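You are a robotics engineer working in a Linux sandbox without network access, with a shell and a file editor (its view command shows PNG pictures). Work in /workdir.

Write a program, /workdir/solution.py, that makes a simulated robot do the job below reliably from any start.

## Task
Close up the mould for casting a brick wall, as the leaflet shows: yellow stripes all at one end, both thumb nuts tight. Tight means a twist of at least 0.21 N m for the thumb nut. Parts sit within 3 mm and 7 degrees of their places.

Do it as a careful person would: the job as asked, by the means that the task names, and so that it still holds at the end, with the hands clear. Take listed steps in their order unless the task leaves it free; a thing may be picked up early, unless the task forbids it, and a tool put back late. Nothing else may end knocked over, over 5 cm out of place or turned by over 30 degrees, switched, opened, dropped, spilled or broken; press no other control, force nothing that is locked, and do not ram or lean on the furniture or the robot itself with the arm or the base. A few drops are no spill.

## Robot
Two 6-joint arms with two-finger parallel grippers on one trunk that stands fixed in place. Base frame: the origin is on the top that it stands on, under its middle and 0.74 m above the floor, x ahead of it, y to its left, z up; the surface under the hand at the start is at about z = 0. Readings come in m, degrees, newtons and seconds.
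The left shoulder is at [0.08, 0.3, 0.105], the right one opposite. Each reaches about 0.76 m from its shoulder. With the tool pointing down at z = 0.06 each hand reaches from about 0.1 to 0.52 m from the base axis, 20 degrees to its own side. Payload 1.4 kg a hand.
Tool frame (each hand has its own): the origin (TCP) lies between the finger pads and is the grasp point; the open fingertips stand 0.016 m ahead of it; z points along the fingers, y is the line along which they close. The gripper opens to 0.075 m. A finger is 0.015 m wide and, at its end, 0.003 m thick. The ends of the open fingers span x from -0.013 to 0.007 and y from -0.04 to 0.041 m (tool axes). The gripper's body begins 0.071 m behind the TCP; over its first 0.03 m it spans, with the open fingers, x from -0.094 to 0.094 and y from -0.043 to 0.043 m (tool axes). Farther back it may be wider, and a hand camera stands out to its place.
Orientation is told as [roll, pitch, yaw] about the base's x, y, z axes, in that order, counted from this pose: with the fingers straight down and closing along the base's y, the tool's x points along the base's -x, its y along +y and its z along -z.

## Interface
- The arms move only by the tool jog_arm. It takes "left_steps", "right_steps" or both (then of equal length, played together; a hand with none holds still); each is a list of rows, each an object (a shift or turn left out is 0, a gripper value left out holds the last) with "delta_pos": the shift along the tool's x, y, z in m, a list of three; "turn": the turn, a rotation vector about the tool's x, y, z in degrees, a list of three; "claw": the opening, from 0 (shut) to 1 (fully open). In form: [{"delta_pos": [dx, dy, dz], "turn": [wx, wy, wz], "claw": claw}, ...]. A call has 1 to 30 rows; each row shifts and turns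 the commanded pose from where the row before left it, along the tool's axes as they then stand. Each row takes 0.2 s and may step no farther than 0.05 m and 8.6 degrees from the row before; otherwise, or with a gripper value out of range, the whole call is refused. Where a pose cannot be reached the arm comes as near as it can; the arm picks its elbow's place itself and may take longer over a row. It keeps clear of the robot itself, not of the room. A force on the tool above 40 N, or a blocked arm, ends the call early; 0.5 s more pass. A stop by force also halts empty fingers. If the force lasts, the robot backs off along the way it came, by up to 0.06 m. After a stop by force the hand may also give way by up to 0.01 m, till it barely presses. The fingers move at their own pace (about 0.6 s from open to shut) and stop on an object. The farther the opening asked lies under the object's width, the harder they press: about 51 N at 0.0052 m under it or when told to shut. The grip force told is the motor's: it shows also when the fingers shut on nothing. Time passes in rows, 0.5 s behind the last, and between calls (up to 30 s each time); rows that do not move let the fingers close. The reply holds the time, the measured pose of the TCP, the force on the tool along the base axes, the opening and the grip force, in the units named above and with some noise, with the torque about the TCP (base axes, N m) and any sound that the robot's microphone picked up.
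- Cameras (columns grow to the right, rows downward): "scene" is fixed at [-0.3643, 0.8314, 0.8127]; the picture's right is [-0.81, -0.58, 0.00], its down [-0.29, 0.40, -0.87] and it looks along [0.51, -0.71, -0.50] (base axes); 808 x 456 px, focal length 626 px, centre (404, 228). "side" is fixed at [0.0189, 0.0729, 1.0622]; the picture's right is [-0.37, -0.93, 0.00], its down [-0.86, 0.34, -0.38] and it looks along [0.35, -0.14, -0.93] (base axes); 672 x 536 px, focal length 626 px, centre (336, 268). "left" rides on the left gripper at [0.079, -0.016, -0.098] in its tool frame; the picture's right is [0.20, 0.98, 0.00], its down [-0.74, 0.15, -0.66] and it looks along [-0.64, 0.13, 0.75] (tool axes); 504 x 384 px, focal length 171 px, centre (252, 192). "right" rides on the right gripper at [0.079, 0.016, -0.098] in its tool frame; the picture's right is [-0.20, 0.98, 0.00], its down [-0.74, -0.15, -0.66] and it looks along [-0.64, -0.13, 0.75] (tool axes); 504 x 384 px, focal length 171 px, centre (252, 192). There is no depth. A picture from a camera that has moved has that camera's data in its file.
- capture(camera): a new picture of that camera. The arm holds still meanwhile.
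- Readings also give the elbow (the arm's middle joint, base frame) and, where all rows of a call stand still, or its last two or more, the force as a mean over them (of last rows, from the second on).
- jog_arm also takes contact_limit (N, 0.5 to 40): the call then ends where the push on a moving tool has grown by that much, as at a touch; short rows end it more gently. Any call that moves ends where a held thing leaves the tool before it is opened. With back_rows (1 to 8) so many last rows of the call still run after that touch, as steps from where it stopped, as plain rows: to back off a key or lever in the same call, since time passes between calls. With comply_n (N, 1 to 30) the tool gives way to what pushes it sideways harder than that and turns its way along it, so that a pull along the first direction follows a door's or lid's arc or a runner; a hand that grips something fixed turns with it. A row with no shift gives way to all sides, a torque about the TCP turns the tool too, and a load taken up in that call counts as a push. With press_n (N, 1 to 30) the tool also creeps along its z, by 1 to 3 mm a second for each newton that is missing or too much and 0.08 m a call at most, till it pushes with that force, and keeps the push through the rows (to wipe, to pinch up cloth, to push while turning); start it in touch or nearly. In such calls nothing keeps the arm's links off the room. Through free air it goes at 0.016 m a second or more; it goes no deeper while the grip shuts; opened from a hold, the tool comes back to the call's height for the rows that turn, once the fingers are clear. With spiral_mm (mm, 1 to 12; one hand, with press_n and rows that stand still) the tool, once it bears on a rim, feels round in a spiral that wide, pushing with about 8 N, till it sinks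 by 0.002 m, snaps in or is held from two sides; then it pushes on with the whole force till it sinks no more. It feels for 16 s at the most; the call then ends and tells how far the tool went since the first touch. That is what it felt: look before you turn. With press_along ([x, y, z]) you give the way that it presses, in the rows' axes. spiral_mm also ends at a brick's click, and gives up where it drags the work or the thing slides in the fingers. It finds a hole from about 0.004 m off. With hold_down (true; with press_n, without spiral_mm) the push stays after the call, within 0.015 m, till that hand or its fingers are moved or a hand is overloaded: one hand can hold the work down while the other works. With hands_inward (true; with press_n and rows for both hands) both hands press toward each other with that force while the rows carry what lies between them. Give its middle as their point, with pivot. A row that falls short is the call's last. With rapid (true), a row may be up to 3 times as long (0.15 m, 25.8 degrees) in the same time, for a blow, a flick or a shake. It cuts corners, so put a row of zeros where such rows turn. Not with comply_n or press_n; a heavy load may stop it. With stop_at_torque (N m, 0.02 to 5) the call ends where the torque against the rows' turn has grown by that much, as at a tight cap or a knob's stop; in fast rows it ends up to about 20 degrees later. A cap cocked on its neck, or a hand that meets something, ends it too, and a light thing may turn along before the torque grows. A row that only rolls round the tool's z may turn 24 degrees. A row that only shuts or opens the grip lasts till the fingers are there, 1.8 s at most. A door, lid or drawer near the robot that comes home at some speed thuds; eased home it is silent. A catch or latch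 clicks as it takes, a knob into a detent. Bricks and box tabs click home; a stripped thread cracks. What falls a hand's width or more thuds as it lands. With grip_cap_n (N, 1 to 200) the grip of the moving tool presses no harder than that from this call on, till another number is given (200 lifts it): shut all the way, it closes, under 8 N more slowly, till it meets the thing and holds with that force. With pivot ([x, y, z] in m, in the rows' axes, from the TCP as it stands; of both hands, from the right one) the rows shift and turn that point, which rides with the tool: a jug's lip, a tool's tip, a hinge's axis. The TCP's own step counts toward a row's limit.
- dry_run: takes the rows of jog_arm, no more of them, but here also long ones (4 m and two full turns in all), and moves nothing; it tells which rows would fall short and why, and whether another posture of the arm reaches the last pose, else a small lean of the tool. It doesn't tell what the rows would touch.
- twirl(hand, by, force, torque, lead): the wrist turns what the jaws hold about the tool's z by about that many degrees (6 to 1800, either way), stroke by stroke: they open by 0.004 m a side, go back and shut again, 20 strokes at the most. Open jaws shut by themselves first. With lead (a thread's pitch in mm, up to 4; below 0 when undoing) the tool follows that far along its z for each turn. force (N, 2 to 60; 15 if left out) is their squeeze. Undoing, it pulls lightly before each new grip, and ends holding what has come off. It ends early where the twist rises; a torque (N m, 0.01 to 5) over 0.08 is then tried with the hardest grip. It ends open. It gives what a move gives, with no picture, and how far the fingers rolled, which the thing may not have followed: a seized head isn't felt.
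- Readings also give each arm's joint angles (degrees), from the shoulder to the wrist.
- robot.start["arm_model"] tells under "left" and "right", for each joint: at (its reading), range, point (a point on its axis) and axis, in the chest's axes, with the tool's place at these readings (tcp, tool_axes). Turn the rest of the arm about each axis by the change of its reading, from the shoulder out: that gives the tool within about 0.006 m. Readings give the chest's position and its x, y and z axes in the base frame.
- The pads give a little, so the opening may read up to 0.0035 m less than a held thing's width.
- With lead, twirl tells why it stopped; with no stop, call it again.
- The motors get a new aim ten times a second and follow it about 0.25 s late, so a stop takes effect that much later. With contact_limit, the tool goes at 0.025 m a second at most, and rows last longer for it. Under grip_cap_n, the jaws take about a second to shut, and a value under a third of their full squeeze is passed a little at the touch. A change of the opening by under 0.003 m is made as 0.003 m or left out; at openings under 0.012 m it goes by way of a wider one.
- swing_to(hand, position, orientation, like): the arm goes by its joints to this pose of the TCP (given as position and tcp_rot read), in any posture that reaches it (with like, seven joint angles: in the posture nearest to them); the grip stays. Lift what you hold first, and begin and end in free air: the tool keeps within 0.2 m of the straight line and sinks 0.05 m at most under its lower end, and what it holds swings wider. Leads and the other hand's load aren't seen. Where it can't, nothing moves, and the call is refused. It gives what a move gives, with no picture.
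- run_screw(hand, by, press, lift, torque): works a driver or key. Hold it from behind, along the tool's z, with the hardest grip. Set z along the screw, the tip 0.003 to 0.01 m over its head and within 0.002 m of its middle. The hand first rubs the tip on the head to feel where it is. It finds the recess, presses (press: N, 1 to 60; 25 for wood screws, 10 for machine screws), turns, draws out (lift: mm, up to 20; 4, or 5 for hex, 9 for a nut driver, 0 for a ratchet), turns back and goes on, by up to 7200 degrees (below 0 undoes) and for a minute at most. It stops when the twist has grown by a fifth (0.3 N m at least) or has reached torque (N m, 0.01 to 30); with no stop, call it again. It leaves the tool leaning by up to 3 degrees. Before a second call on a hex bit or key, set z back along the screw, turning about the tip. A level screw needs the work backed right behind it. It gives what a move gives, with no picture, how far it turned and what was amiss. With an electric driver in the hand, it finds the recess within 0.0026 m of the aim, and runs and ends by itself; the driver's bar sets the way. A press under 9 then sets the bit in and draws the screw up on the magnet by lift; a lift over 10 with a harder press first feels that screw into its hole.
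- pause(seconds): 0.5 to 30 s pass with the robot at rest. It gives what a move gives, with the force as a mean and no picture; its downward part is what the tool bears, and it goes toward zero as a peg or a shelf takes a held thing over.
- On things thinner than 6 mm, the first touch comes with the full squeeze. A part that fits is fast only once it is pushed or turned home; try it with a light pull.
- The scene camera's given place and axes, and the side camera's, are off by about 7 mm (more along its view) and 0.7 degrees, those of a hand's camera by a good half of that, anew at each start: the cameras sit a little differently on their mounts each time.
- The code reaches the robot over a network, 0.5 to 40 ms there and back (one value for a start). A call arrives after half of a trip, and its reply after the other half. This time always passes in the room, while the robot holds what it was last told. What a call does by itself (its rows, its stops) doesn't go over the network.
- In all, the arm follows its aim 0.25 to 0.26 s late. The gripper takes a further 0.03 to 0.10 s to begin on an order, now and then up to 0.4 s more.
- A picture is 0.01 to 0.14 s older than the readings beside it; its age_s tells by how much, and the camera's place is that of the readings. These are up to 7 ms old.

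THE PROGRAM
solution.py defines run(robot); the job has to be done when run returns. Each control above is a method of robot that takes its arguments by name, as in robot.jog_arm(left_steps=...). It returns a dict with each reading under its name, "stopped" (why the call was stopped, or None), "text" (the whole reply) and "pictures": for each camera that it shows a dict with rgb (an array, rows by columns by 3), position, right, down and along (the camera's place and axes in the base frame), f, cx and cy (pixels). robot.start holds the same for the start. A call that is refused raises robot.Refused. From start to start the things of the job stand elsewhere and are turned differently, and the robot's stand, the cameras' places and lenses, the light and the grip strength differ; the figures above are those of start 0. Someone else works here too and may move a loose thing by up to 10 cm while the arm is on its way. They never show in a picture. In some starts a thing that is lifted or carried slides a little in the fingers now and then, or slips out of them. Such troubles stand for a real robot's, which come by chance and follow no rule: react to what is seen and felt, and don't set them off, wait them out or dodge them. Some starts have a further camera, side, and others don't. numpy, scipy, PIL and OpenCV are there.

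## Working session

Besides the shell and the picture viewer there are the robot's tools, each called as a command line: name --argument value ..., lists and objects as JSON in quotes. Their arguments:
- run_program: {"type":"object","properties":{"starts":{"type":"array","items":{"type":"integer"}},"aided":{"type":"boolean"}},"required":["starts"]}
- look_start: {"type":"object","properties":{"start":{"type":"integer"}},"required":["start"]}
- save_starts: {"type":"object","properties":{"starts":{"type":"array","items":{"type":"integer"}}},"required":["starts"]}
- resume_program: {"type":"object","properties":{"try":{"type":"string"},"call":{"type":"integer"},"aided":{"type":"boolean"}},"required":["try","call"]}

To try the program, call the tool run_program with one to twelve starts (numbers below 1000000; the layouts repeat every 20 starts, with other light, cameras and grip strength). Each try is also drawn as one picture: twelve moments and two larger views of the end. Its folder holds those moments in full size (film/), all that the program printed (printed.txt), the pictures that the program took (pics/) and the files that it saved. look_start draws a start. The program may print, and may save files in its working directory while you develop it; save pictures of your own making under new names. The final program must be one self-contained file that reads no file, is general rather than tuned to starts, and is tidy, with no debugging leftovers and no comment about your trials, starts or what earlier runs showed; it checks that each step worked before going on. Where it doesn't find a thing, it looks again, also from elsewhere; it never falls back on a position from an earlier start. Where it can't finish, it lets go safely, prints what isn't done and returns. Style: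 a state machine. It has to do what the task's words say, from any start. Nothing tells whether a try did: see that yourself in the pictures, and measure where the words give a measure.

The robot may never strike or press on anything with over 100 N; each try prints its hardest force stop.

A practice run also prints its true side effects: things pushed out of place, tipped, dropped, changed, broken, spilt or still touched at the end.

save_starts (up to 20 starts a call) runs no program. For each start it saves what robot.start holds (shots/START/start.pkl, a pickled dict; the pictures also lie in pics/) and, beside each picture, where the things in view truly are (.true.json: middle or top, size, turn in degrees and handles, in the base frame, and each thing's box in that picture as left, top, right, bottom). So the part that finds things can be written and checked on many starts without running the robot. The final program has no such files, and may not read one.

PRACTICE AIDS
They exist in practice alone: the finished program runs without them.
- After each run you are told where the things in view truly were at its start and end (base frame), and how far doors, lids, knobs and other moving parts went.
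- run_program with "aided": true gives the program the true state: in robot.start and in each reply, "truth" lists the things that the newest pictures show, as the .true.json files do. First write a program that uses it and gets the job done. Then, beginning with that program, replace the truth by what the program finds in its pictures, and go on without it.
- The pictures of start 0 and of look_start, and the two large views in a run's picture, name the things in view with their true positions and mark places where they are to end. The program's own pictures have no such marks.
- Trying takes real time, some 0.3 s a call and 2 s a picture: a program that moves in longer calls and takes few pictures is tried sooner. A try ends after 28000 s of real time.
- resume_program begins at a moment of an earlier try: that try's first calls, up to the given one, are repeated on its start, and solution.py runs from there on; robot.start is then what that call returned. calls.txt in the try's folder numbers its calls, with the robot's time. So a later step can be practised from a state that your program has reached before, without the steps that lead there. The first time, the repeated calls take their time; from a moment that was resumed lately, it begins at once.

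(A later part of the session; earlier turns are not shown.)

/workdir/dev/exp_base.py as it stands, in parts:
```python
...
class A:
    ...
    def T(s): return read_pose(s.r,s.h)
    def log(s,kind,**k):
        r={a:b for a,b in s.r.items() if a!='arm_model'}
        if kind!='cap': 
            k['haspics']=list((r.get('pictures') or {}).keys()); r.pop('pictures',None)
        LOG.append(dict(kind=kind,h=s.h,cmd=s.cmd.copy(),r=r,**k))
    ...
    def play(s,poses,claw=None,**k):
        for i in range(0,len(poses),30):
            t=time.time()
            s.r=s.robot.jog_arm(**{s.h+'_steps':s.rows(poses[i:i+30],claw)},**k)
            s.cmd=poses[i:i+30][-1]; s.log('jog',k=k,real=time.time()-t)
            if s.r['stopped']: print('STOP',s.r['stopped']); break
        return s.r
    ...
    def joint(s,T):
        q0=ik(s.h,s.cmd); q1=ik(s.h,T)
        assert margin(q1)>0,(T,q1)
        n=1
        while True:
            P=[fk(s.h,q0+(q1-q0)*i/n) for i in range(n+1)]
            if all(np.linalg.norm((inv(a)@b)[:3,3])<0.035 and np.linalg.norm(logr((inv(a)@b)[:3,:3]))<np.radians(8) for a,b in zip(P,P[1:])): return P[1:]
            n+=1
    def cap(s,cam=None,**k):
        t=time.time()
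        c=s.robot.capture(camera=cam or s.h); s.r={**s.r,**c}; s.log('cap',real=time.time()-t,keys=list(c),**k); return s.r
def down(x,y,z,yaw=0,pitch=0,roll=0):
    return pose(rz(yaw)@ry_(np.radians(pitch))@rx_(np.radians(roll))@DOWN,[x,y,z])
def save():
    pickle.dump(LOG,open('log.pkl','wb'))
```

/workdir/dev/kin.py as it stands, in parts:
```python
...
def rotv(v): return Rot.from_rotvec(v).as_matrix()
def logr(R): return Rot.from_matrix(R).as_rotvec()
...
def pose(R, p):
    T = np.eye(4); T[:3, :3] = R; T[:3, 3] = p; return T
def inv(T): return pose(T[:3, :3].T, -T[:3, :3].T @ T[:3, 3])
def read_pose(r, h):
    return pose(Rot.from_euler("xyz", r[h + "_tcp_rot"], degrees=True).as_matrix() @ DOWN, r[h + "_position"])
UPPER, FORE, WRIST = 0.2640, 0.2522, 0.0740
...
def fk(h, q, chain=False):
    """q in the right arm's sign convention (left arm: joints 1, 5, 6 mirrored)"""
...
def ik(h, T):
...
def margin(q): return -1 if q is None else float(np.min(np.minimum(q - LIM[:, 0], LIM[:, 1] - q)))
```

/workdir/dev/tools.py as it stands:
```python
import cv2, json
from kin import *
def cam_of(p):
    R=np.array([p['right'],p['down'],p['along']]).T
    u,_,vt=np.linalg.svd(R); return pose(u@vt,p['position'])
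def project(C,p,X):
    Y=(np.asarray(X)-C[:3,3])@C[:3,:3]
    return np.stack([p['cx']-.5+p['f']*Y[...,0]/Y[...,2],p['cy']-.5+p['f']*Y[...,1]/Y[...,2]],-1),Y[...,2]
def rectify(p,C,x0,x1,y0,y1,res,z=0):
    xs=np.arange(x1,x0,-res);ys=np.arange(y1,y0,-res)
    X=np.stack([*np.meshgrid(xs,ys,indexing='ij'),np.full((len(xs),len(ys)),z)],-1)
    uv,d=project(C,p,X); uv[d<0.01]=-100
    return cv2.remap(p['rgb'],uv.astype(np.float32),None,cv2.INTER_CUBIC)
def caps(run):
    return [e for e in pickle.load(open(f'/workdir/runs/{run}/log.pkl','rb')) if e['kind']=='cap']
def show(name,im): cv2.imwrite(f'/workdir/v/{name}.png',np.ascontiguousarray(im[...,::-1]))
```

View /workdir/v/a.png

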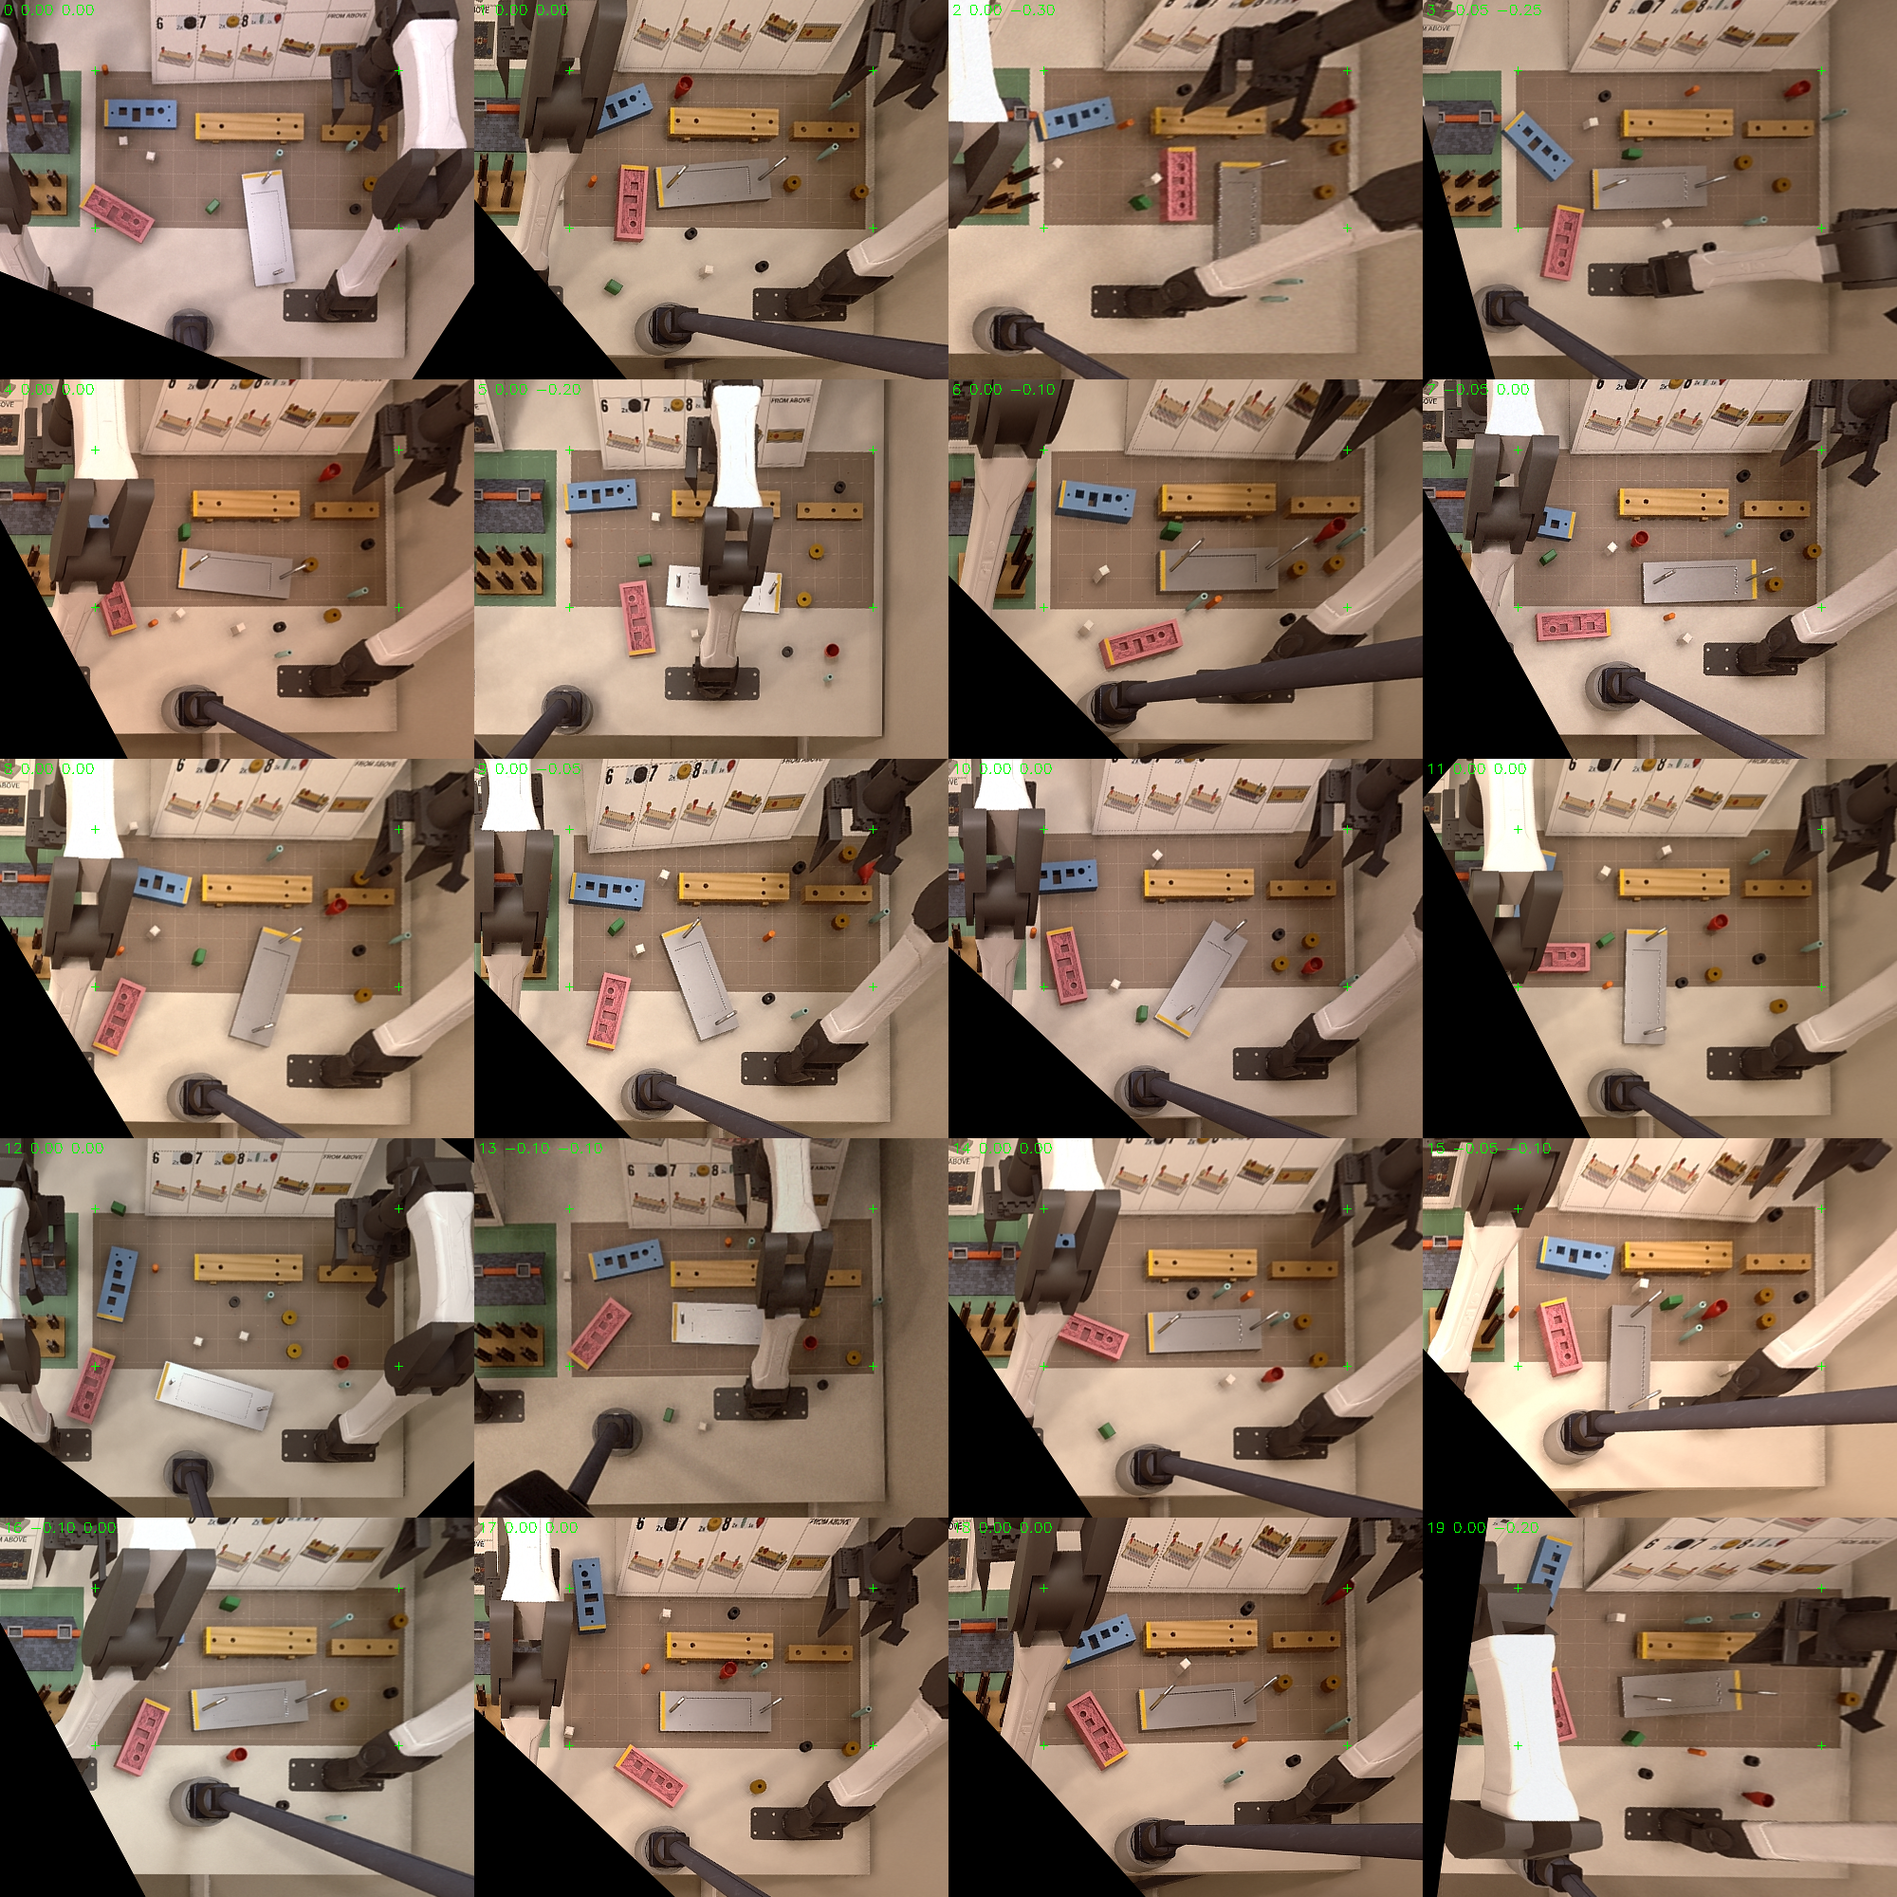

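```bash
cd /workdir/dev; cat > grid.py <<'E'
from tools import *
from scipy import ndimage as ndi
PITCH=0.05
def ridges(rgb):
    g=np.log(cv2.GaussianBlur(rgb.astype(np.float32)@np.float32([.35,.5,.15])+8,(0,0),0.9))
    k=lambda *a:np.float32(a)
    D1,D2,I=k(-.5,0,.5),k(1,-2,1),k(0,1,0)
    gx,gy,xx,yy,xy=(cv2.sepFilter2D(g,-1,a,b) for a,b in((D1,I),(I,D1),(D2,I),(I,D2),(D1,D1)))
    sxx,syy,sxy=(cv2.GaussianBlur(a,(0,0),1.0) for a in(xx-yy,xy,xy))
    lam=(xx+yy)/2-np.hypot((xx-yy)/2,xy)
    th=0.5*np.arctan2(-2*xy,-(xx-yy)); nx,ny=np.cos(th),np.sin(th)
    t=-(gx*nx+gy*ny)/np.minimum(lam,-1e-6)
    ok=(lam<-0.008)&(lam>-0.12)&(np.abs(t*nx)<.55)&(np.abs(t*ny)<.55)
    ok[:4]=ok[-4:]=ok[:,:4]=ok[:,-4:]=False
    v,u=np.nonzero(ok); n=np.c_[nx[ok],ny[ok]]; P=np.c_[u,v]+n*t[ok][:,None]
    sm=cv2.GaussianBlur(rgb.astype(np.float32),(0,0),1.0)+8
    S=lambda im,P:cv2.remap(im,P.astype(np.float32)[None],None,cv2.INTER_LINEAR)[0]
    a,b=np.log(S(sm,P+3*n)),np.log(S(sm,P-3*n)); c=S(g,P)
    keep=(np.abs(a-b).max(1)<0.13)&(a.mean(1)>3.9)&(c-np.maximum(S(g,P+2.5*n),S(g,P-2.5*n))>0.015)
    keep&=(a[:,0]-a[:,2]<0.85)&(a[:,0]-a[:,1]>0)
    P,n=P[keep],n[keep]
    # sharpen the direction from neighbours
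    from scipy.spatial import cKDTree
    d,idx=cKDTree(P).query(P,14,distance_upper_bound=9); good=np.isfinite(d); idx[~good]=0
    D=P[idx]-P[:,None]; good&=(np.abs((n[idx]*n[:,None]).sum(-1))>0.9)&(np.abs((D*n[:,None]).sum(-1))<2.0)
    w=good.astype(float); m=(D*w[...,None]).sum(1)/w.sum(1)[:,None]; E=(D-m[:,None])*w[...,None]
    cxx,cyy,cxy=(E[...,0]**2).sum(1),(E[...,1]**2).sum(1),(E[...,0]*E[...,1]).sum(1)
    th=0.5*np.arctan2(2*cxy,cxx-cyy); keep=good.sum(1)>=7
    return P[keep],np.c_[np.cos(th),np.sin(th)][keep]
def rays(p,P): return np.c_[(P-[p['cx']-.5,p['cy']-.5])/p['f'],np.ones(len(P))]
def coarse(p,C,P,T,origin):
    r=rays(p,P); N=np.cross(r,np.c_[T,np.zeros(len(T))]); N/=np.linalg.norm(N,axis=1)[:,None]
    R=C[:3,:3].copy(); dn=(r@R.T)[:,2]/np.linalg.norm(r,axis=1)<-0.35
    for s in (.12,.08,.05,.04,.03,.02,.02,.02):
        W=N[dn]@R.T; ax=(np.abs(W[:,1])<np.abs(W[:,0])).astype(int); e=W[np.arange(len(W)),ax]
        J=np.cross(W,np.eye(3)[ax]); w=1/(1+(e/s)**2)**2
        R=rotv(-np.linalg.solve(J.T@(J*w[:,None])+np.eye(3)*0.5,J.T@(e*w)))@R
    d=(r@R.T)[dn]; g=d[:,:2]/-d[:,2:]; good=np.abs(e)<0.05
    best=(-1,)
    for h in C[2,3]+np.arange(-0.025,0.025,0.0005):
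        z=[np.exp(2j*np.pi*(g[good&(ax!=k),k]*h+C[k,3]-origin[k])/PITCH).sum() for k in(0,1)]
        if abs(z[0])+abs(z[1])>best[0]: best=(abs(z[0])+abs(z[1]),h,np.angle(z)*PITCH/2/np.pi)
    return pose(R,[*(C[:2,3]-best[2]),best[1]])
def refine(p,C,P,T,origin,scales=(3,2,1,.7,.5,.4,.4),ext=((0,6),(-12,0))):
    r=rays(p,P); C=C.copy()
    for s in scales:
        d=r@C[:3,:3].T; t=-C[2,3]/np.minimum(d[:,2],-1e-3); X=C[:3,3]+d*t[:,None]
        dt=np.c_[T,np.zeros(len(T))]@C[:3,:3].T; tang=dt-d*(dt[:,2]/d[:,2])[:,None]; tang/=np.linalg.norm(tang,axis=1)[:,None]
        k=(np.abs(tang[:,0])>np.abs(tang[:,1])).astype(int); i=np.arange(len(k))
        G=(X[:,:2]-origin)/PITCH
        ok=(d[:,2]<-0.1)&(np.abs(tang[i,k])<0.25)&(G[:,0]>ext[0][0]-.2)&(G[:,0]<ext[0][1]+.2)&(G[:,1]>ext[1][0]-.2)&(G[:,1]<ext[1][1]+.2)
        X[i,k]=np.round(G[i,k])*PITCH+np.array(origin)[k]
        Y=(X-C[:3,3])@C[:3,:3]; n=np.c_[-T[:,1],T[:,0]]
        e=((Y[:,:2]/Y[:,2:]-r[:,:2])*n).sum(1)*p['f']
        gY=np.c_[n,-(n*Y[:,:2]).sum(1)/Y[:,2]]*(p['f']/Y[:,2:]); gW=gY@C[:3,:3].T
        J=np.c_[-gW,-np.cross(X-C[:3,3],gW)]; w=ok/(1+(e/s)**2)**2
        H=J.T@(J*w[:,None]); dx=-np.linalg.solve(H+np.diag([1e3]*3+[1e2]*3),J.T@(e*w))
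        C=pose(rotv(dx[3:])@C[:3,:3],C[:3,3]+dx[:3])
    inl=ok&(np.abs(e)<0.6)
    return C,inl,np.sqrt(np.mean(e[inl]**2)),np.sqrt(np.diag(np.linalg.inv(H+1e-3*np.eye(6))))*0.2
if __name__=='__main__':
    L=caps('004_start0'); ims=[]
    for e in L:
        p=e['r']['pictures']['right']; C0=cam_of(p); t=time.time(); P,T=ridges(p['rgb'])
        C=coarse(p,C0,P,T,(.235,.185)); C,inl,rms,sd=refine(p,C,P,T,(.235,.185))
        print(len(P),inl.sum(),'%.2f'%rms,np.round((C-C0)[:3,3]*1000,1),np.round(np.degrees(logr(C[:3,:3]@C0[:3,:3].T)),2),np.round(sd*([1000]*3+[57]*3),2),'%.2f'%(time.time()-t))
        im=p['rgb'].copy()
        for q,k in zip(P,inl): im[int(round(q[1])),int(round(q[0]))]=(0,255,0) if k else (0,0,255)
        ims.append(im)
    show('a',np.vstack([np.hstack(ims[i:i+4]) for i in range(0,12,4)]))
E
python3 grid.py
```

```text
2410 1885 0.19 [1.6 0.9 5.2] [-1.41  3.56  1.2 ] [0.06 0.04 0.02 0.01 0.01 0.  ] 0.05
2823 2400 0.17 [ 1.3 -1.1  3.5] [-2.46  2.76  1.22] [0.04 0.03 0.01 0.01 0.01 0.  ] 0.04
3115 2785 0.18 [ 2.3 -3.6  3.6] [-3.48  2.01  1.16] [0.04 0.03 0.01 0.   0.01 0.  ] 0.04
2197 1814 0.19 [ 2.7 -4.6  1.5] [-3.46  2.14  1.  ] [0.06 0.05 0.03 0.01 0.02 0.  ] 0.04
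2068 1522 0.19 [ 7.2 -7.   6. ] [-4.01  0.93  0.97] [0.05 0.07 0.06 0.01 0.01 0.01] 0.03
1817 1208 0.21 [10.5 -5.8  5.4] [-4.11  0.24  0.8 ] [0.06 0.06 0.05 0.01 0.01 0.01] 0.03
2314 1493 0.18 [ 0.3 -0.7 -3. ] [-2.75  2.63  1.26] [0.06 0.05 0.04 0.01 0.01 0.01] 0.04
1970 1635 0.15 [ 1.8  5.8 -3.8] [-0.38  3.48  1.02] [0.06 0.07 0.04 0.02 0.01 0.01] 0.04
1765 1437 0.18 [3.5 0.7 5.9] [-0.66  3.72  0.91] [0.05 0.04 0.03 0.01 0.02 0.01] 0.04
1780 1518 0.15 [3.6 3.9 4.3] [0.71 3.55 1.62] [0.03 0.05 0.04 0.01 0.01 0.01] 0.04
1744 1402 0.17 [3.4 4.7 4.4] [0.94 3.6  1.57] [0.04 0.06 0.04 0.01 0.01 0.01] 0.04
2102 1760 0.19 [ 2.4 -3.6  5.1] [-2.88  2.67  0.97] [0.05 0.04 0.04 0.01 0.01 0.  ] 0.04
1525 1207 0.20 [  0.1 -10.6  -2.2] [-3.96  1.51  0.54] [0.13 0.12 0.12 0.02 0.03 0.01] 0.03
1657 1032 0.21 [-0.5 -8.9 -4.6] [-3.84  1.81  0.21] [0.15 0.1  0.12 0.02 0.03 0.01] 0.04
1612 1042 0.19 [-0.8 -4.7 -2.8] [-2.94  3.02 -0.3 ] [0.12 0.08 0.09 0.01 0.03 0.01] 0.04
1588 754 0.21 [  4.9 -13.   -1.8] [-4.65 -0.24  0.61] [0.18 0.2  0.2  0.03 0.04 0.01] 0.03
1460 513 0.28 [ 4.7 -9.8 -2.3] [-4.8  -2.33  0.78] [0.1  0.2  0.13 0.03 0.03 0.02] 0.03
1314 641 0.18 [ 10.2 -10.    2.7] [-4.79 -1.21  0.9 ] [0.05 0.13 0.13 0.02 0.02 0.02] 0.03
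1582 941 0.19 [10.5 -9.3  2.8] [-4.65 -1.76  0.9 ] [0.07 0.14 0.13 0.02 0.02 0.02] 0.03
1574 937 0.18 [10.1 -9.7  2.4] [-4.68 -1.92  0.98] [0.07 0.14 0.13 0.02 0.02 0.02] 0.03
```

View /workdir/v/a.png

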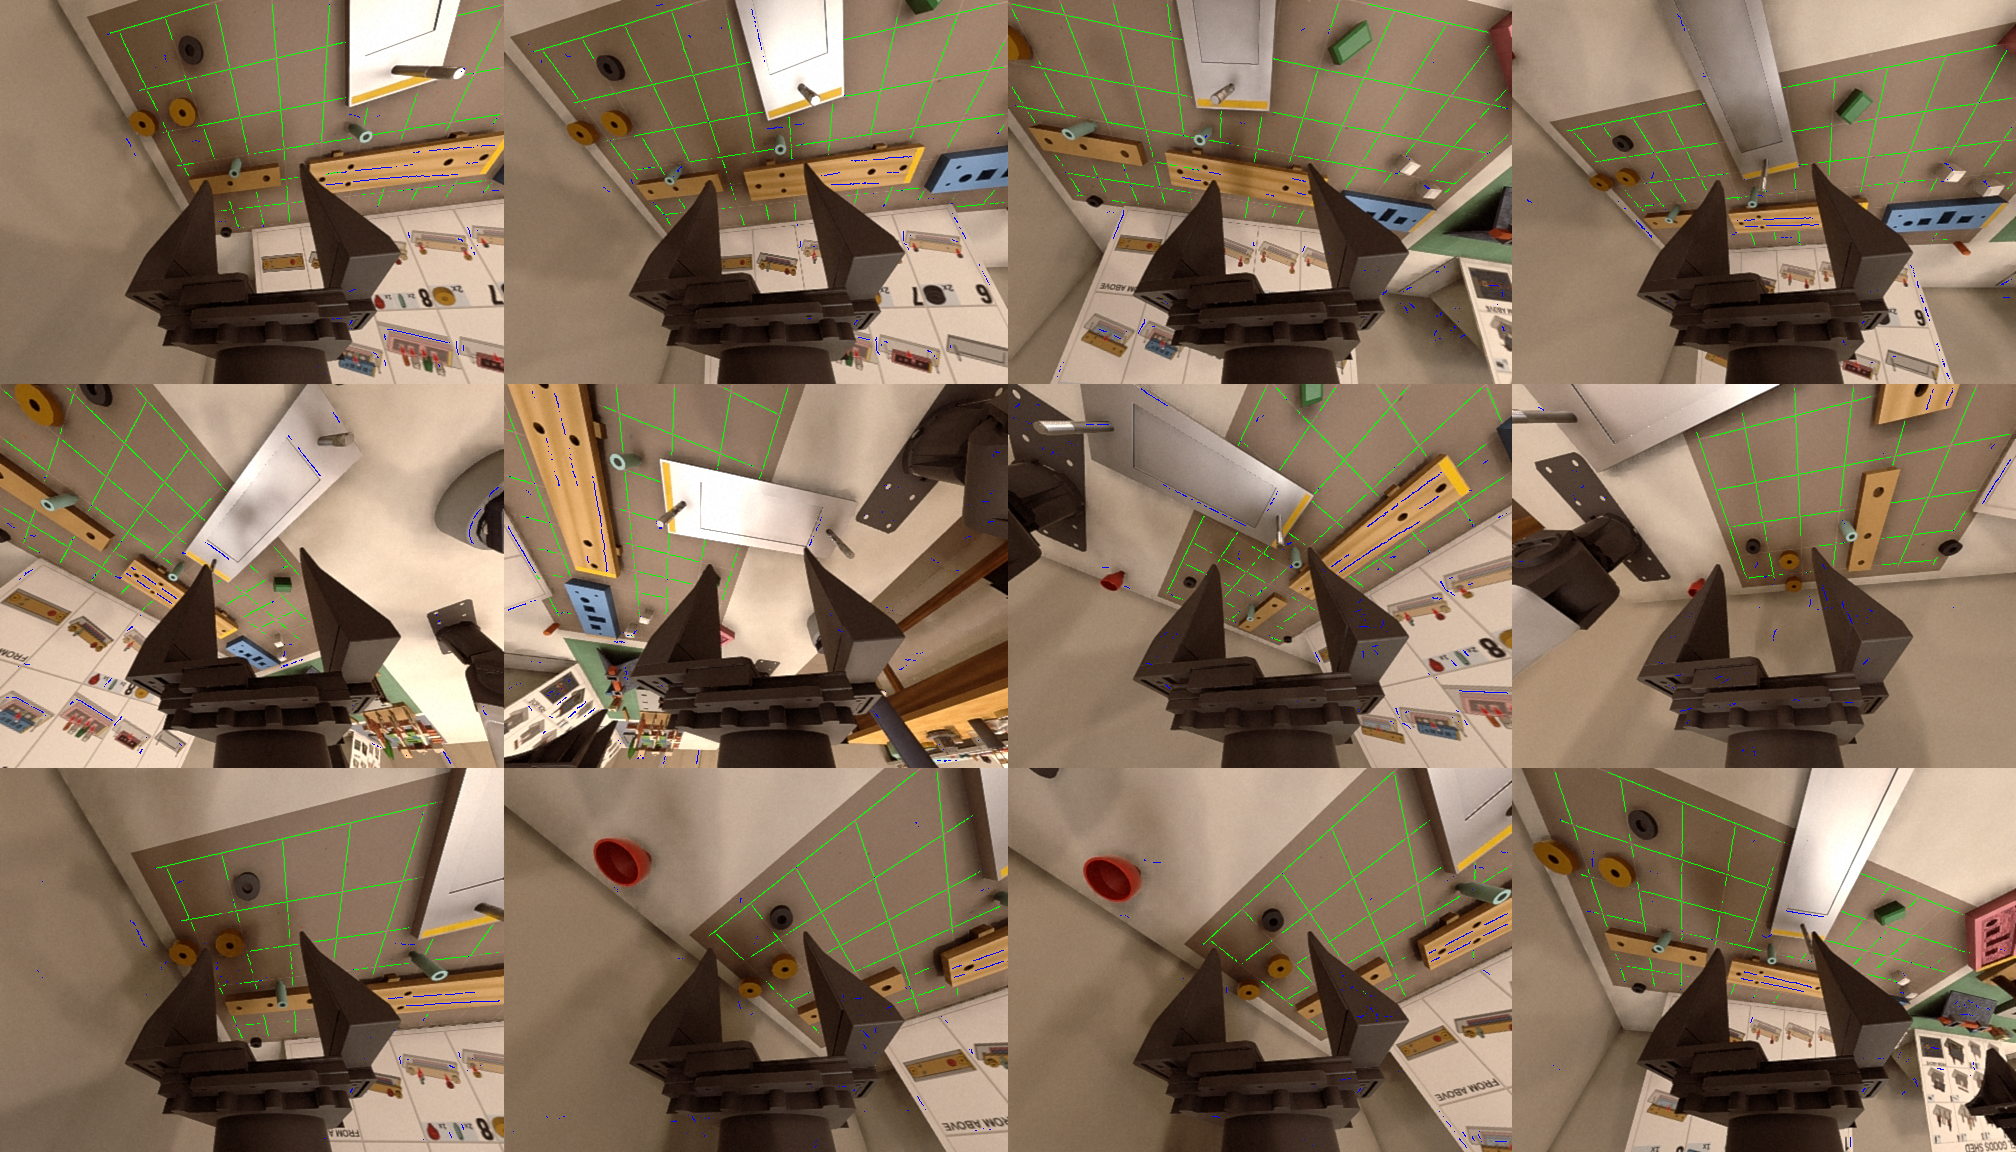

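```bash
cd /workdir/dev; cat > cal1.py <<'E'
from grid import *
from scipy.optimize import least_squares
def gather(run,origin,h='right'):
    D=[]
    for e in caps(run):
        if e['h']!=h: continue
        p=e['r']['pictures'][h]; C0=cam_of(p); P,T=ridges(p['rgb'])
        C=coarse(p,C0,P,T,origin); C,inl,rms,sd=refine(p,C,P,T,origin)
        if inl.sum()<400 or rms>0.25: continue
        Tt=read_pose(e['r'],h); D.append(dict(q=ik(h,Tt),T=Tt,C0=C0,C=C,sd=sd,e=e))
    return D
def screw(pt,ax,a):
    R=rotv(ax*a); return pose(R,pt-R@pt)
def se3(x): return pose(rotv(x[3:]),x[:3])
def grav(h,q):
    T,P,A=fk(h,q,True)
    ms=[(1.3,(P[1]+P[2])/2,2),(1.0,(P[2]+P[3])/2,3),(.45,P[4],4),(.4,P[4]+T[:3,2]*.02,5),(.6,P[4]+T[:3,2]*.09,6)]
    return np.array([sum(np.cross(c-P[j],[0,0,-9.81*m])@A[j] for m,c,k in ms if k>j) for j in range(6)])
if __name__=='__main__':
    D=gather('004_start0',(.235,.185))
    def res(x,mode):
        out=[]
        for d in D:
            q=d['q']+x[:6]
            if mode>=1: q=q+x[14:20]*grav('right',d['q'])
            M=pose(np.eye(3),[x[12],x[13],0])@fk('right',q)@inv(d['T'])@d['C0']@se3(x[6:12])
            out.append(np.r_[(d['C']-M)[:3,3]*1000,np.degrees(logr(d['C'][:3,:3]@M[:3,:3].T))*3])
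        return np.r_[np.ravel(out),x*3]
    for mode in(0,1):
        s=least_squares(res,np.zeros(20),args=(mode,),loss='soft_l1'); x=s.x
        print('off',np.degrees(x[:6]),'cam',x[6:9]*1000,np.degrees(x[9:12]),'mat',x[12:14]*1000,'flex',np.degrees(x[14:]))
        print(np.round(s.fun[:len(D)*6].reshape(-1,6)/[1,1,1,3,3,3],2))
E
python3 cal1.py
```

```text
off [ 0.8096  0.1257 -0.0232  3.1134  1.6683  0.0753] cam [-1.4295 -2.77   -0.7158] [ 0.4523  0.0962 -0.4927] mat [12.1296  0.2581] flex [0. 0. 0. 0. 0. 0.]
[[-0.27  0.38  0.23  0.43 -0.14 -0.04]
 [ 0.07  0.39  0.18  0.22 -0.33  0.01]
 [ 0.3   0.42 -0.1  -0.03 -0.23 -0.05]
 [ 1.04 -0.18 -0.16 -0.15 -0.15 -0.21]
 [ 0.62  0.65  0.02 -0.04 -0.22 -0.24]
 [-0.03  0.39  0.06 -0.18  0.06 -0.43]
 [-0.22  0.03  0.41 -0.15 -0.08  0.07]
 [-0.49 -0.02  0.92  0.21 -0.13 -0.18]
 [ 1.32 -0.26  0.16  0.58 -0.23 -0.32]
 [ 1.54  0.1  -0.41  0.88 -0.56  0.38]
 [ 1.06  0.32  0.05  0.92 -0.48  0.31]
 [-0.15  0.56  0.6   0.15 -0.14 -0.08]
 [-3.93 -2.6  -1.17 -0.16 -0.1   0.16]
 [-3.75 -2.38 -0.81 -0.24 -0.08  0.27]
 [-2.35 -1.71  0.1  -0.13  0.15 -0.27]
 [-2.67 -2.65 -1.47 -0.52 -0.26  0.27]
 [ 1.62  0.35 -0.71 -0.71 -0.42 -0.09]
 [ 0.21  0.68 -1.75 -0.7  -0.43 -0.09]
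 [-0.16  0.26 -2.12 -0.72 -0.59 -0.01]]
off [ 0.8255 -0.363  -1.8519  3.5635  1.6106  0.4824] cam [-2.4466 -4.2343  1.1293] [ 0.3733  0.3149 -0.812 ] mat [12.0625  0.3402] flex [ 0.      0.0864  0.2656  0.7707 -5.5889  0.    ]
[[-0.54  0.36  0.79  0.43 -0.09 -0.03]
 [-0.17  0.25  0.85  0.22 -0.34  0.01]
 [ 0.04  0.17  1.23  0.04 -0.32 -0.04]
 [ 0.94 -0.3   0.01 -0.18 -0.05 -0.2 ]
 [ 0.7   0.69  0.01 -0.25 -0.05 -0.23]
 [ 0.16  0.47 -0.18 -0.53  0.18 -0.42]
 [-0.06 -0.01  0.26 -0.14 -0.    0.08]
 [-0.04 -0.16  0.25  0.28  0.06 -0.18]
 [ 0.51 -0.09  0.26  0.62  0.01 -0.31]
 [ 0.87  0.26 -0.53  0.93 -0.24  0.39]
 [ 0.23 -0.16 -0.32  0.65 -0.02  0.34]
 [ 0.24  0.2   0.44 -0.1  -0.16 -0.09]
 [-2.18 -0.47 -1.8   0.08 -0.11  0.23]
 [-2.04 -0.41 -0.77  0.38 -0.57  0.39]
 [ 0.22 -1.77  0.12 -0.19 -0.76 -0.51]
 [-1.93 -0.42 -2.1  -0.2  -0.27  0.33]
 [ 1.25 -0.03 -0.23 -0.53 -0.31 -0.08]
 [-0.14  0.56 -1.12 -0.51 -0.28 -0.08]
 [-0.51  0.14 -1.49 -0.53 -0.45  0.  ]]
```

```bash
cd /workdir; cat > dev/e2.py <<'E'
def run(robot):
    a=A(robot,'left')
    try:
        for v,claw in [((0.27,0.3,0.15,0),1),((0.27,0.3,0.15,90),1),((0.27,0.3,0.15,90),0.4),((0.27,0.3,0.15,90),0),((0.27,0.3,0.15,-90),1)]:
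            a.play(a.joint(down(*v))+[down(*v)]*3,claw); a.cap('side'); a.cap()
        for claw in (1,.9,.75,.6,.5,.4,.3,.2,.1,0):
            a.play([a.cmd]*3,claw); a.cap(); print(claw,a.r['left_grip_width'],a.r['left_gripper_force'])
    finally: save()
E
cat dev/kin.py dev/exp_base.py dev/e2.py > solution.py
```

```text
(no output)
```

run_program --starts '[3]'

```text
start 3: the program ran to its end; ended at 27 s after 35 calls; force stops 0; side effects: none; picture: runs/005_start3/film.png
truly, at the start (base frame, m): mould clamp base middle [0.25, -0.323, 0.04], turned -89.0 degrees; lower mould half middle [0.136, -0.14, 0.009], turned 169.0 degrees; window core middle [0.174, -0.35, 0.013], turned -56.0 degrees; door core middle [0.319, -0.285, 0.013], turned 174.0 degrees; window core middle [0.382, -0.199, 0.013], turned 99.0 degrees; round vent core middle [0.449, -0.41, 0.013], turned 112.0 degrees; upper mould half middle [0.338, -0.089, 0.008], turned -135.0 degrees; plywood clamp plate middle [0.38, -0.375, 0.015], turned -90.0 degrees; pressure collar middle [0.443, -0.233, 0.005], turned 173.0 degrees; pressure collar middle [0.126, -0.452, 0.005], turned 169.0 degrees; pouring cup middle [0.445, -0.616, 0.018], turned 148.0 degrees; air riser middle [0.176, -0.532, 0.019], turned 163.0 degrees; air riser middle [0.393, -0.695, 0.019], turned 111.0 degrees; thumb nut middle [0.301, -0.519, 0.008], turned -51.0 degrees; thumb nut middle [0.253, -0.599, 0.008], turned 71.0 degrees; brick chimney middle [0.425, 0.322, 0.021], turned -90.0 degrees
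truly, at the end (base frame, m): mould clamp base middle [0.25, -0.323, 0.04], turned -89.0 degrees; lower mould half middle [0.136, -0.14, 0.009], turned 169.0 degrees; window core middle [0.174, -0.35, 0.013], turned -56.0 degrees; door core middle [0.319, -0.285, 0.013], turned 174.0 degrees; window core middle [0.382, -0.199, 0.013], turned 99.0 degrees; round vent core middle [0.449, -0.41, 0.013], turned 112.0 degrees; upper mould half middle [0.338, -0.089, 0.008], turned -135.0 degrees; plywood clamp plate middle [0.38, -0.375, 0.015], turned -90.0 degrees; pressure collar middle [0.443, -0.233, 0.005], turned 173.0 degrees; pressure collar middle [0.126, -0.452, 0.005], turned 169.0 degrees; pouring cup middle [0.445, -0.616, 0.018], turned 148.0 degrees; air riser middle [0.176, -0.532, 0.019], turned 163.0 degrees; air riser middle [0.393, -0.695, 0.019], turned 111.0 degrees; thumb nut middle [0.301, -0.519, 0.008], turned -51.0 degrees; thumb nut middle [0.253, -0.599, 0.008], turned 71.0 degrees; goods shed base middle [0.296, 0.3, 0.01], turned -90.0 degrees
1 0.0745 0.2
0.9 0.0675 0.0
0.75 0.0566 0.1
0.6 0.0445 0.0
0.5 0.0375 0.1
0.4 0.0297 0.1
0.3 0.0227 0.1
0.2 0.0146 0.2
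0.1 0.007 0.0
0 0.0 42.8
```

```bash
cd /workdir/dev; python3 - <<'E'
from tools import *
L=caps('005_start3'); ims=[]
for e in L[:10:2]:
    p=e['r']['pictures']['side']; C=cam_of(p); T=read_pose(e['r'],'left')
    # orthographic-like view in the vertical plane through the TCP
    xs=np.arange(0.16,-0.16,-0.0005); zs=np.arange(0.32,-0.04,-0.0005)
    X=T[:3,3]+np.stack([*np.meshgrid(xs,[0],zs,indexing='ij')],-1)[:,0].transpose(1,0,2)
    uv,d=project(C,p,X); im=cv2.remap(p['rgb'],uv.astype(np.float32),None,cv2.INTER_CUBIC)
    im=np.clip((im/255.)**0.6*255,0,255).astype(np.uint8)
    for i in range(0,640,40):
        cv2.putText(im,'%d'%(160-i/2),(i,10),0,.35,(0,0,255))
        for j in range(0,720,40): cv2.drawMarker(im,(i,j),(0,255,0),0,3); cv2.putText(im,'%d'%(320-j/2),(0,j),0,.35,(0,0,255))
    ims.append(im); print(C[:3,3]-T[:3,3])
show('a',np.hstack([ims[0],ims[1],ims[3]]))
E
```

```text
[-0.0393  0.4923  0.2006]
[-0.039   0.4925  0.1993]
[-0.0392  0.4926  0.1994]
[-0.0392  0.4926  0.1994]
[-0.0384  0.4922  0.2   ]
```

View /workdir/v/a.png

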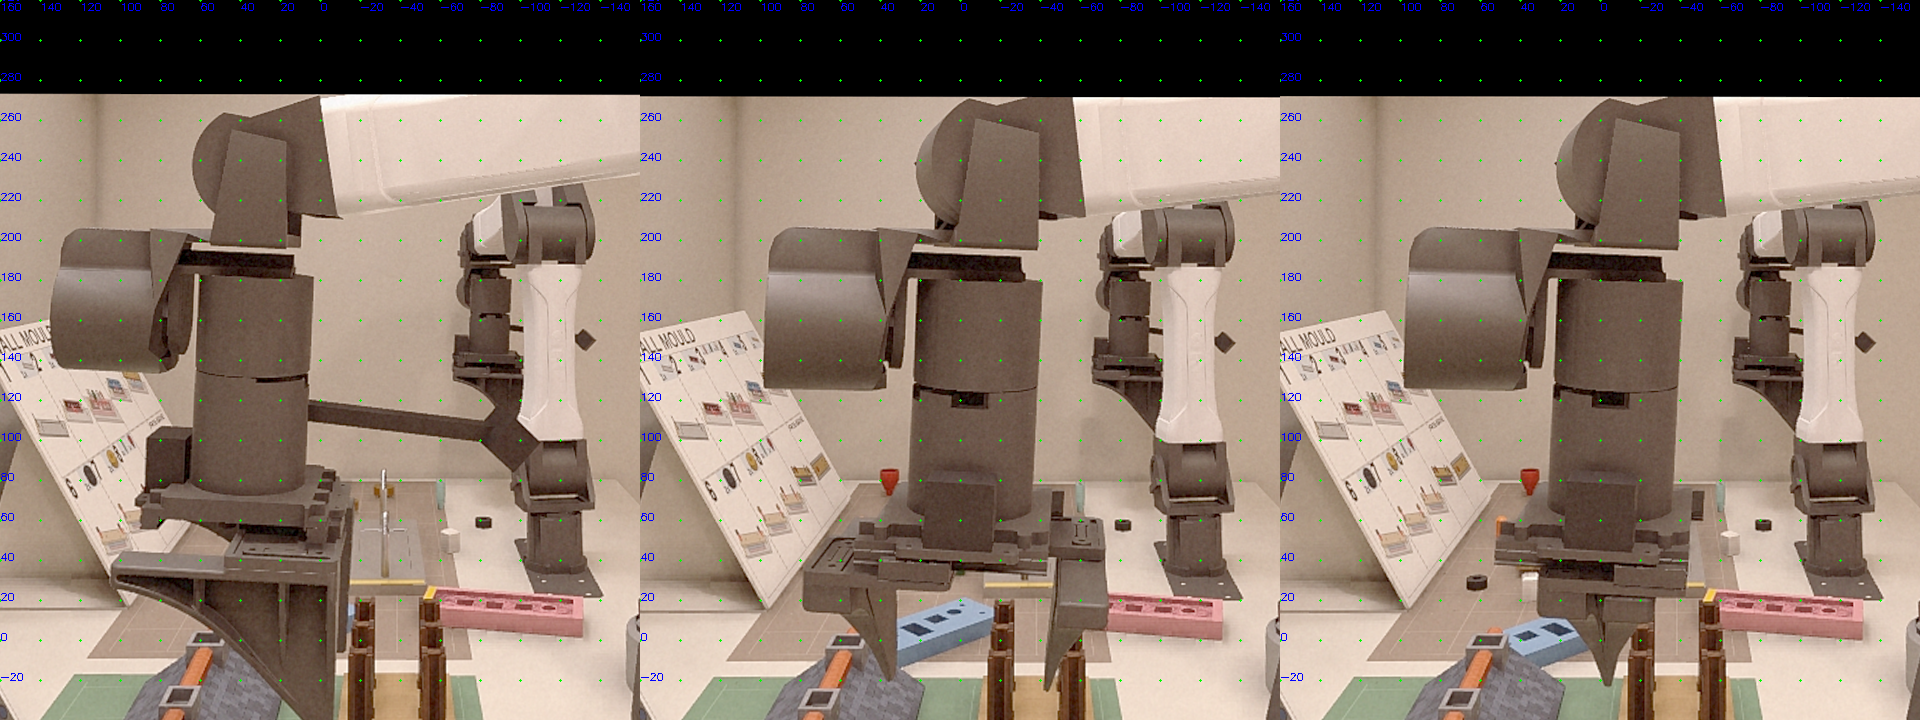

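```bash
mkdir -p /workdir/src; cd /workdir; cat > src/a_geometry.py <<'E'
import itertools
from dataclasses import dataclass, field

import cv2
import numpy as np
from scipy.spatial import cKDTree
from scipy.spatial.transform import Rotation

MM = 0.001
DEG = np.pi / 180
UP = np.array([0.0, 0.0, 1.0])


# ---------------------------------------------------------------------------
# Rigid motions. All helpers take single poses or stacks of them.
# ---------------------------------------------------------------------------

def shift(x=0.0, y=0.0, z=0.0):
    x, y, z = np.broadcast_arrays(x, y, z)
    pose = np.tile(np.eye(4), x.shape + (1, 1))
    pose[..., :3, 3] = np.stack([x, y, z], -1)
    return pose


def turn(axis, angle):
    """A turn about the x (0), y (1) or z (2) axis."""
    angle = np.asarray(angle, float)
    i, j = (axis + 1) % 3, (axis + 2) % 3
    pose = np.tile(np.eye(4), angle.shape + (1, 1))
    pose[..., i, i] = pose[..., j, j] = np.cos(angle)
    pose[..., j, i] = np.sin(angle)
    pose[..., i, j] = -np.sin(angle)
    return pose


def flat(x, y, yaw=0.0, z=0.0):
    return shift(x, y, z) @ turn(2, yaw)


def inverse(pose):
    out = pose.copy()
    out[..., :3, :3] = np.swapaxes(pose[..., :3, :3], -1, -2)
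    out[..., :3, 3] = -(out[..., :3, :3] @ pose[..., :3, 3:])[..., 0]
    return out


def motion(step):
    """The pose given by a shift and a rotation vector."""
    step = np.asarray(step, float)
    pose = shift(step[..., 0], step[..., 1], step[..., 2])
    pose[..., :3, :3] = Rotation.from_rotvec(step[..., 3:]).as_matrix()
    return pose


def step_of(pose):
    return np.concatenate([pose[..., :3, 3], Rotation.from_matrix(pose[..., :3, :3]).as_rotvec()], -1)


def carry(pose, points):
    return np.asarray(points) @ np.swapaxes(pose[..., :3, :3], -1, -2) + pose[..., None, :3, 3]


def between(start, end, shares):
    return start @ motion(np.multiply.outer(shares, step_of(inverse(start) @ end)))


def yaw_of(pose):
    return np.arctan2(pose[..., 1, 0], pose[..., 0, 0])


def tilt_of(pose):
    return np.arccos(np.clip(pose[..., 2, 2], -1, 1))


def wrap(angle, period=2 * np.pi):
    return (angle + period / 2) % period - period / 2


def norm(vectors):
    return np.linalg.norm(vectors, axis=-1)


def unit(vectors):
    return vectors / np.maximum(norm(vectors), 1e-12)[..., None]


def spaced(start, end, gap):
    start, end = np.asarray(start, float), np.asarray(end, float)
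    return np.linspace(start, end, int(np.ceil(np.linalg.norm(end - start) / gap)) + 1)


# ---------------------------------------------------------------------------
# Arm kinematics. Joint angles are signed as on the right arm.
# ---------------------------------------------------------------------------

POINT_DOWN = np.diag([-1.0, 1.0, -1.0, 1.0])
SHOULDER = {"left": np.array([0.06, 0.3, 0.105]), "right": np.array([0.06, -0.3, 0.105])}
SHOULDER_OUT, UPPER_ARM, FOREARM, WRIST = 0.02, 0.264, 0.2522, 0.074
ELBOW_ZERO = -13.76 * DEG
WRIST_IN_TOOL = np.array([-0.044, 0.0, -0.1663])
JOINT_RANGE = np.array([[-148, 148], [-88, 118], [2, 175], [-88, 88], [2, 178], [-118, 118]]) * DEG
FULL_OPENING = 0.075
FINGERTIP = 0.016


def link_frames(side, joints):
    """The frames after each of the six joints, and last the tool's."""
    q = np.moveaxis(np.asarray(joints), -1, 0)
    turret = shift(*SHOULDER[side]) @ turn(2, q[0])
    upper = turret @ shift(SHOULDER_OUT) @ turn(1, q[1])
    fore = upper @ shift(z=UPPER_ARM) @ turn(1, q[2] + ELBOW_ZERO)
    wrist = fore @ shift(z=FOREARM) @ turn(1, q[3] - ELBOW_ZERO)
    swivel = wrist @ shift(z=WRIST) @ turn(0, q[4] - np.pi / 2)
    roll = swivel @ turn(2, q[5])
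    return turret, upper, fore, wrist, swivel, roll, roll @ shift(*-WRIST_IN_TOOL)


def tool_pose(side, joints):
    return link_frames(side, joints)[-1]


def joints_for(side, pose):
    """The joint angles for a tool pose; NaN where the arm is too short."""
    wrist = pose[..., :3, 3] + pose[..., :3, :3] @ WRIST_IN_TOOL - SHOULDER[side]
    heading = np.arctan2(wrist[..., 1], wrist[..., 0])
    local = turn(2, -heading) @ pose
    swivel = -np.arcsin(np.clip(local[..., 1, 2], -1, 1))
    pitch = np.arctan2(local[..., 0, 2], local[..., 2, 2]) % (2 * np.pi)
    roll = yaw_of(turn(0, -swivel) @ turn(1, -pitch) @ local)
    out = norm(wrist[..., :2]) - SHOULDER_OUT - WRIST * np.sin(pitch)
    up = wrist[..., 2] - WRIST * np.cos(pitch)
    cosine = (out ** 2 + up ** 2 - UPPER_ARM ** 2 - FOREARM ** 2) / (2 * UPPER_ARM * FOREARM)
    bend = np.arccos(np.where(np.abs(cosine) <= 1, cosine, np.nan))
    lift = np.arctan2(out, up) - np.arctan2(FOREARM * np.sin(bend), UPPER_ARM + FOREARM * cosine)
    elbow = bend - ELBOW_ZERO
    return np.stack([heading, lift, elbow, pitch - lift - elbow, swivel + np.pi / 2, roll], -1)


def joint_room(joints):
    """How far the nearest joint is from its stop or from a stretched elbow."""
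    room = np.minimum(joints - JOINT_RANGE[:, 0], JOINT_RANGE[:, 1] - joints).min(-1)
    room = np.minimum(room, joints[..., 2] + ELBOW_ZERO - 10 * DEG)
    return np.nan_to_num(room, nan=-1.0)


def read_pose(reply, side):
    pose = shift(*reply[side + "_position"])
    pose[:3, :3] = Rotation.from_euler("xyz", reply[side + "_tcp_rot"], degrees=True).as_matrix()
    return pose @ POINT_DOWN
E
cat > dev/e3.py <<'E'
import sys; sys.path.insert(0,'/workdir/src')
import a_geometry as G
def handpts():
    P=[]
    for z,xb,t in((.016,-.013,.003),(0,-.02,.008),(-.02,-.04,.013),(-.04,-.062,.02),(-.058,-.094,.03),(-.07,-.094,.03)):
        for s in(1,-1):
            for x in(xb,.01): P+=[(x,s*.0375,z),(x,s*(.0375+t),z)]
    for x in(.065,.105):
        for y in(-.035,.035):
            for z in(-.08,-.12): P.append((x,y,z))
    return np.array(P)
HP=handpts()
def safe(h,q,oy):
    F=G.link_frames(h,q); P=np.vstack([G.carry(F[-1],HP),G.carry(F[3],[(x,y,z) for x in(-.105,.03) for y in(-.04,.04) for z in(-.03,.11)])])
    ok=P[:,2].min()>0.095 and P[:,1].min()>-0.44+oy and (P[:,0]-0.4*P[:,2]).max()<0.50 and np.hypot(P[:,0],P[:,1]).min()>0.1
    ok=ok and np.hypot(P[:,0]-.06,P[:,1]+.3).min()>0.1 and P[:,1].max()<0.15
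    return ok
def run(robot):
    a=A(robot,'right'); rng=np.random.default_rng(1); oy=-0.2
    try:
        n=0
        while n<110:
            q0=ik('right',a.cmd)
            if n%3==2: q=q0+rng.normal(0,.03,6)
            else:
                T=down(rng.uniform(.18,.48),rng.uniform(-.58,0),rng.uniform(.115,.19),rng.uniform(-120,120),rng.normal(0,15),rng.normal(0,10)); q=ik('right',T)
            if margin(q)<0.03 or np.abs(q-q0).max()>1.6: continue
            if not all(safe('right',q0+(q-q0)*t,oy) for t in np.linspace(0.1,1,12)): continue
            r=a.play(a.joint(fk('right',q)))
            if r['stopped']: break
            a.cap(dq=q-q0); n+=1
    finally: save()
E
cat dev/kin.py dev/exp_base.py dev/e3.py > solution.py
```

```text
(no output)
```

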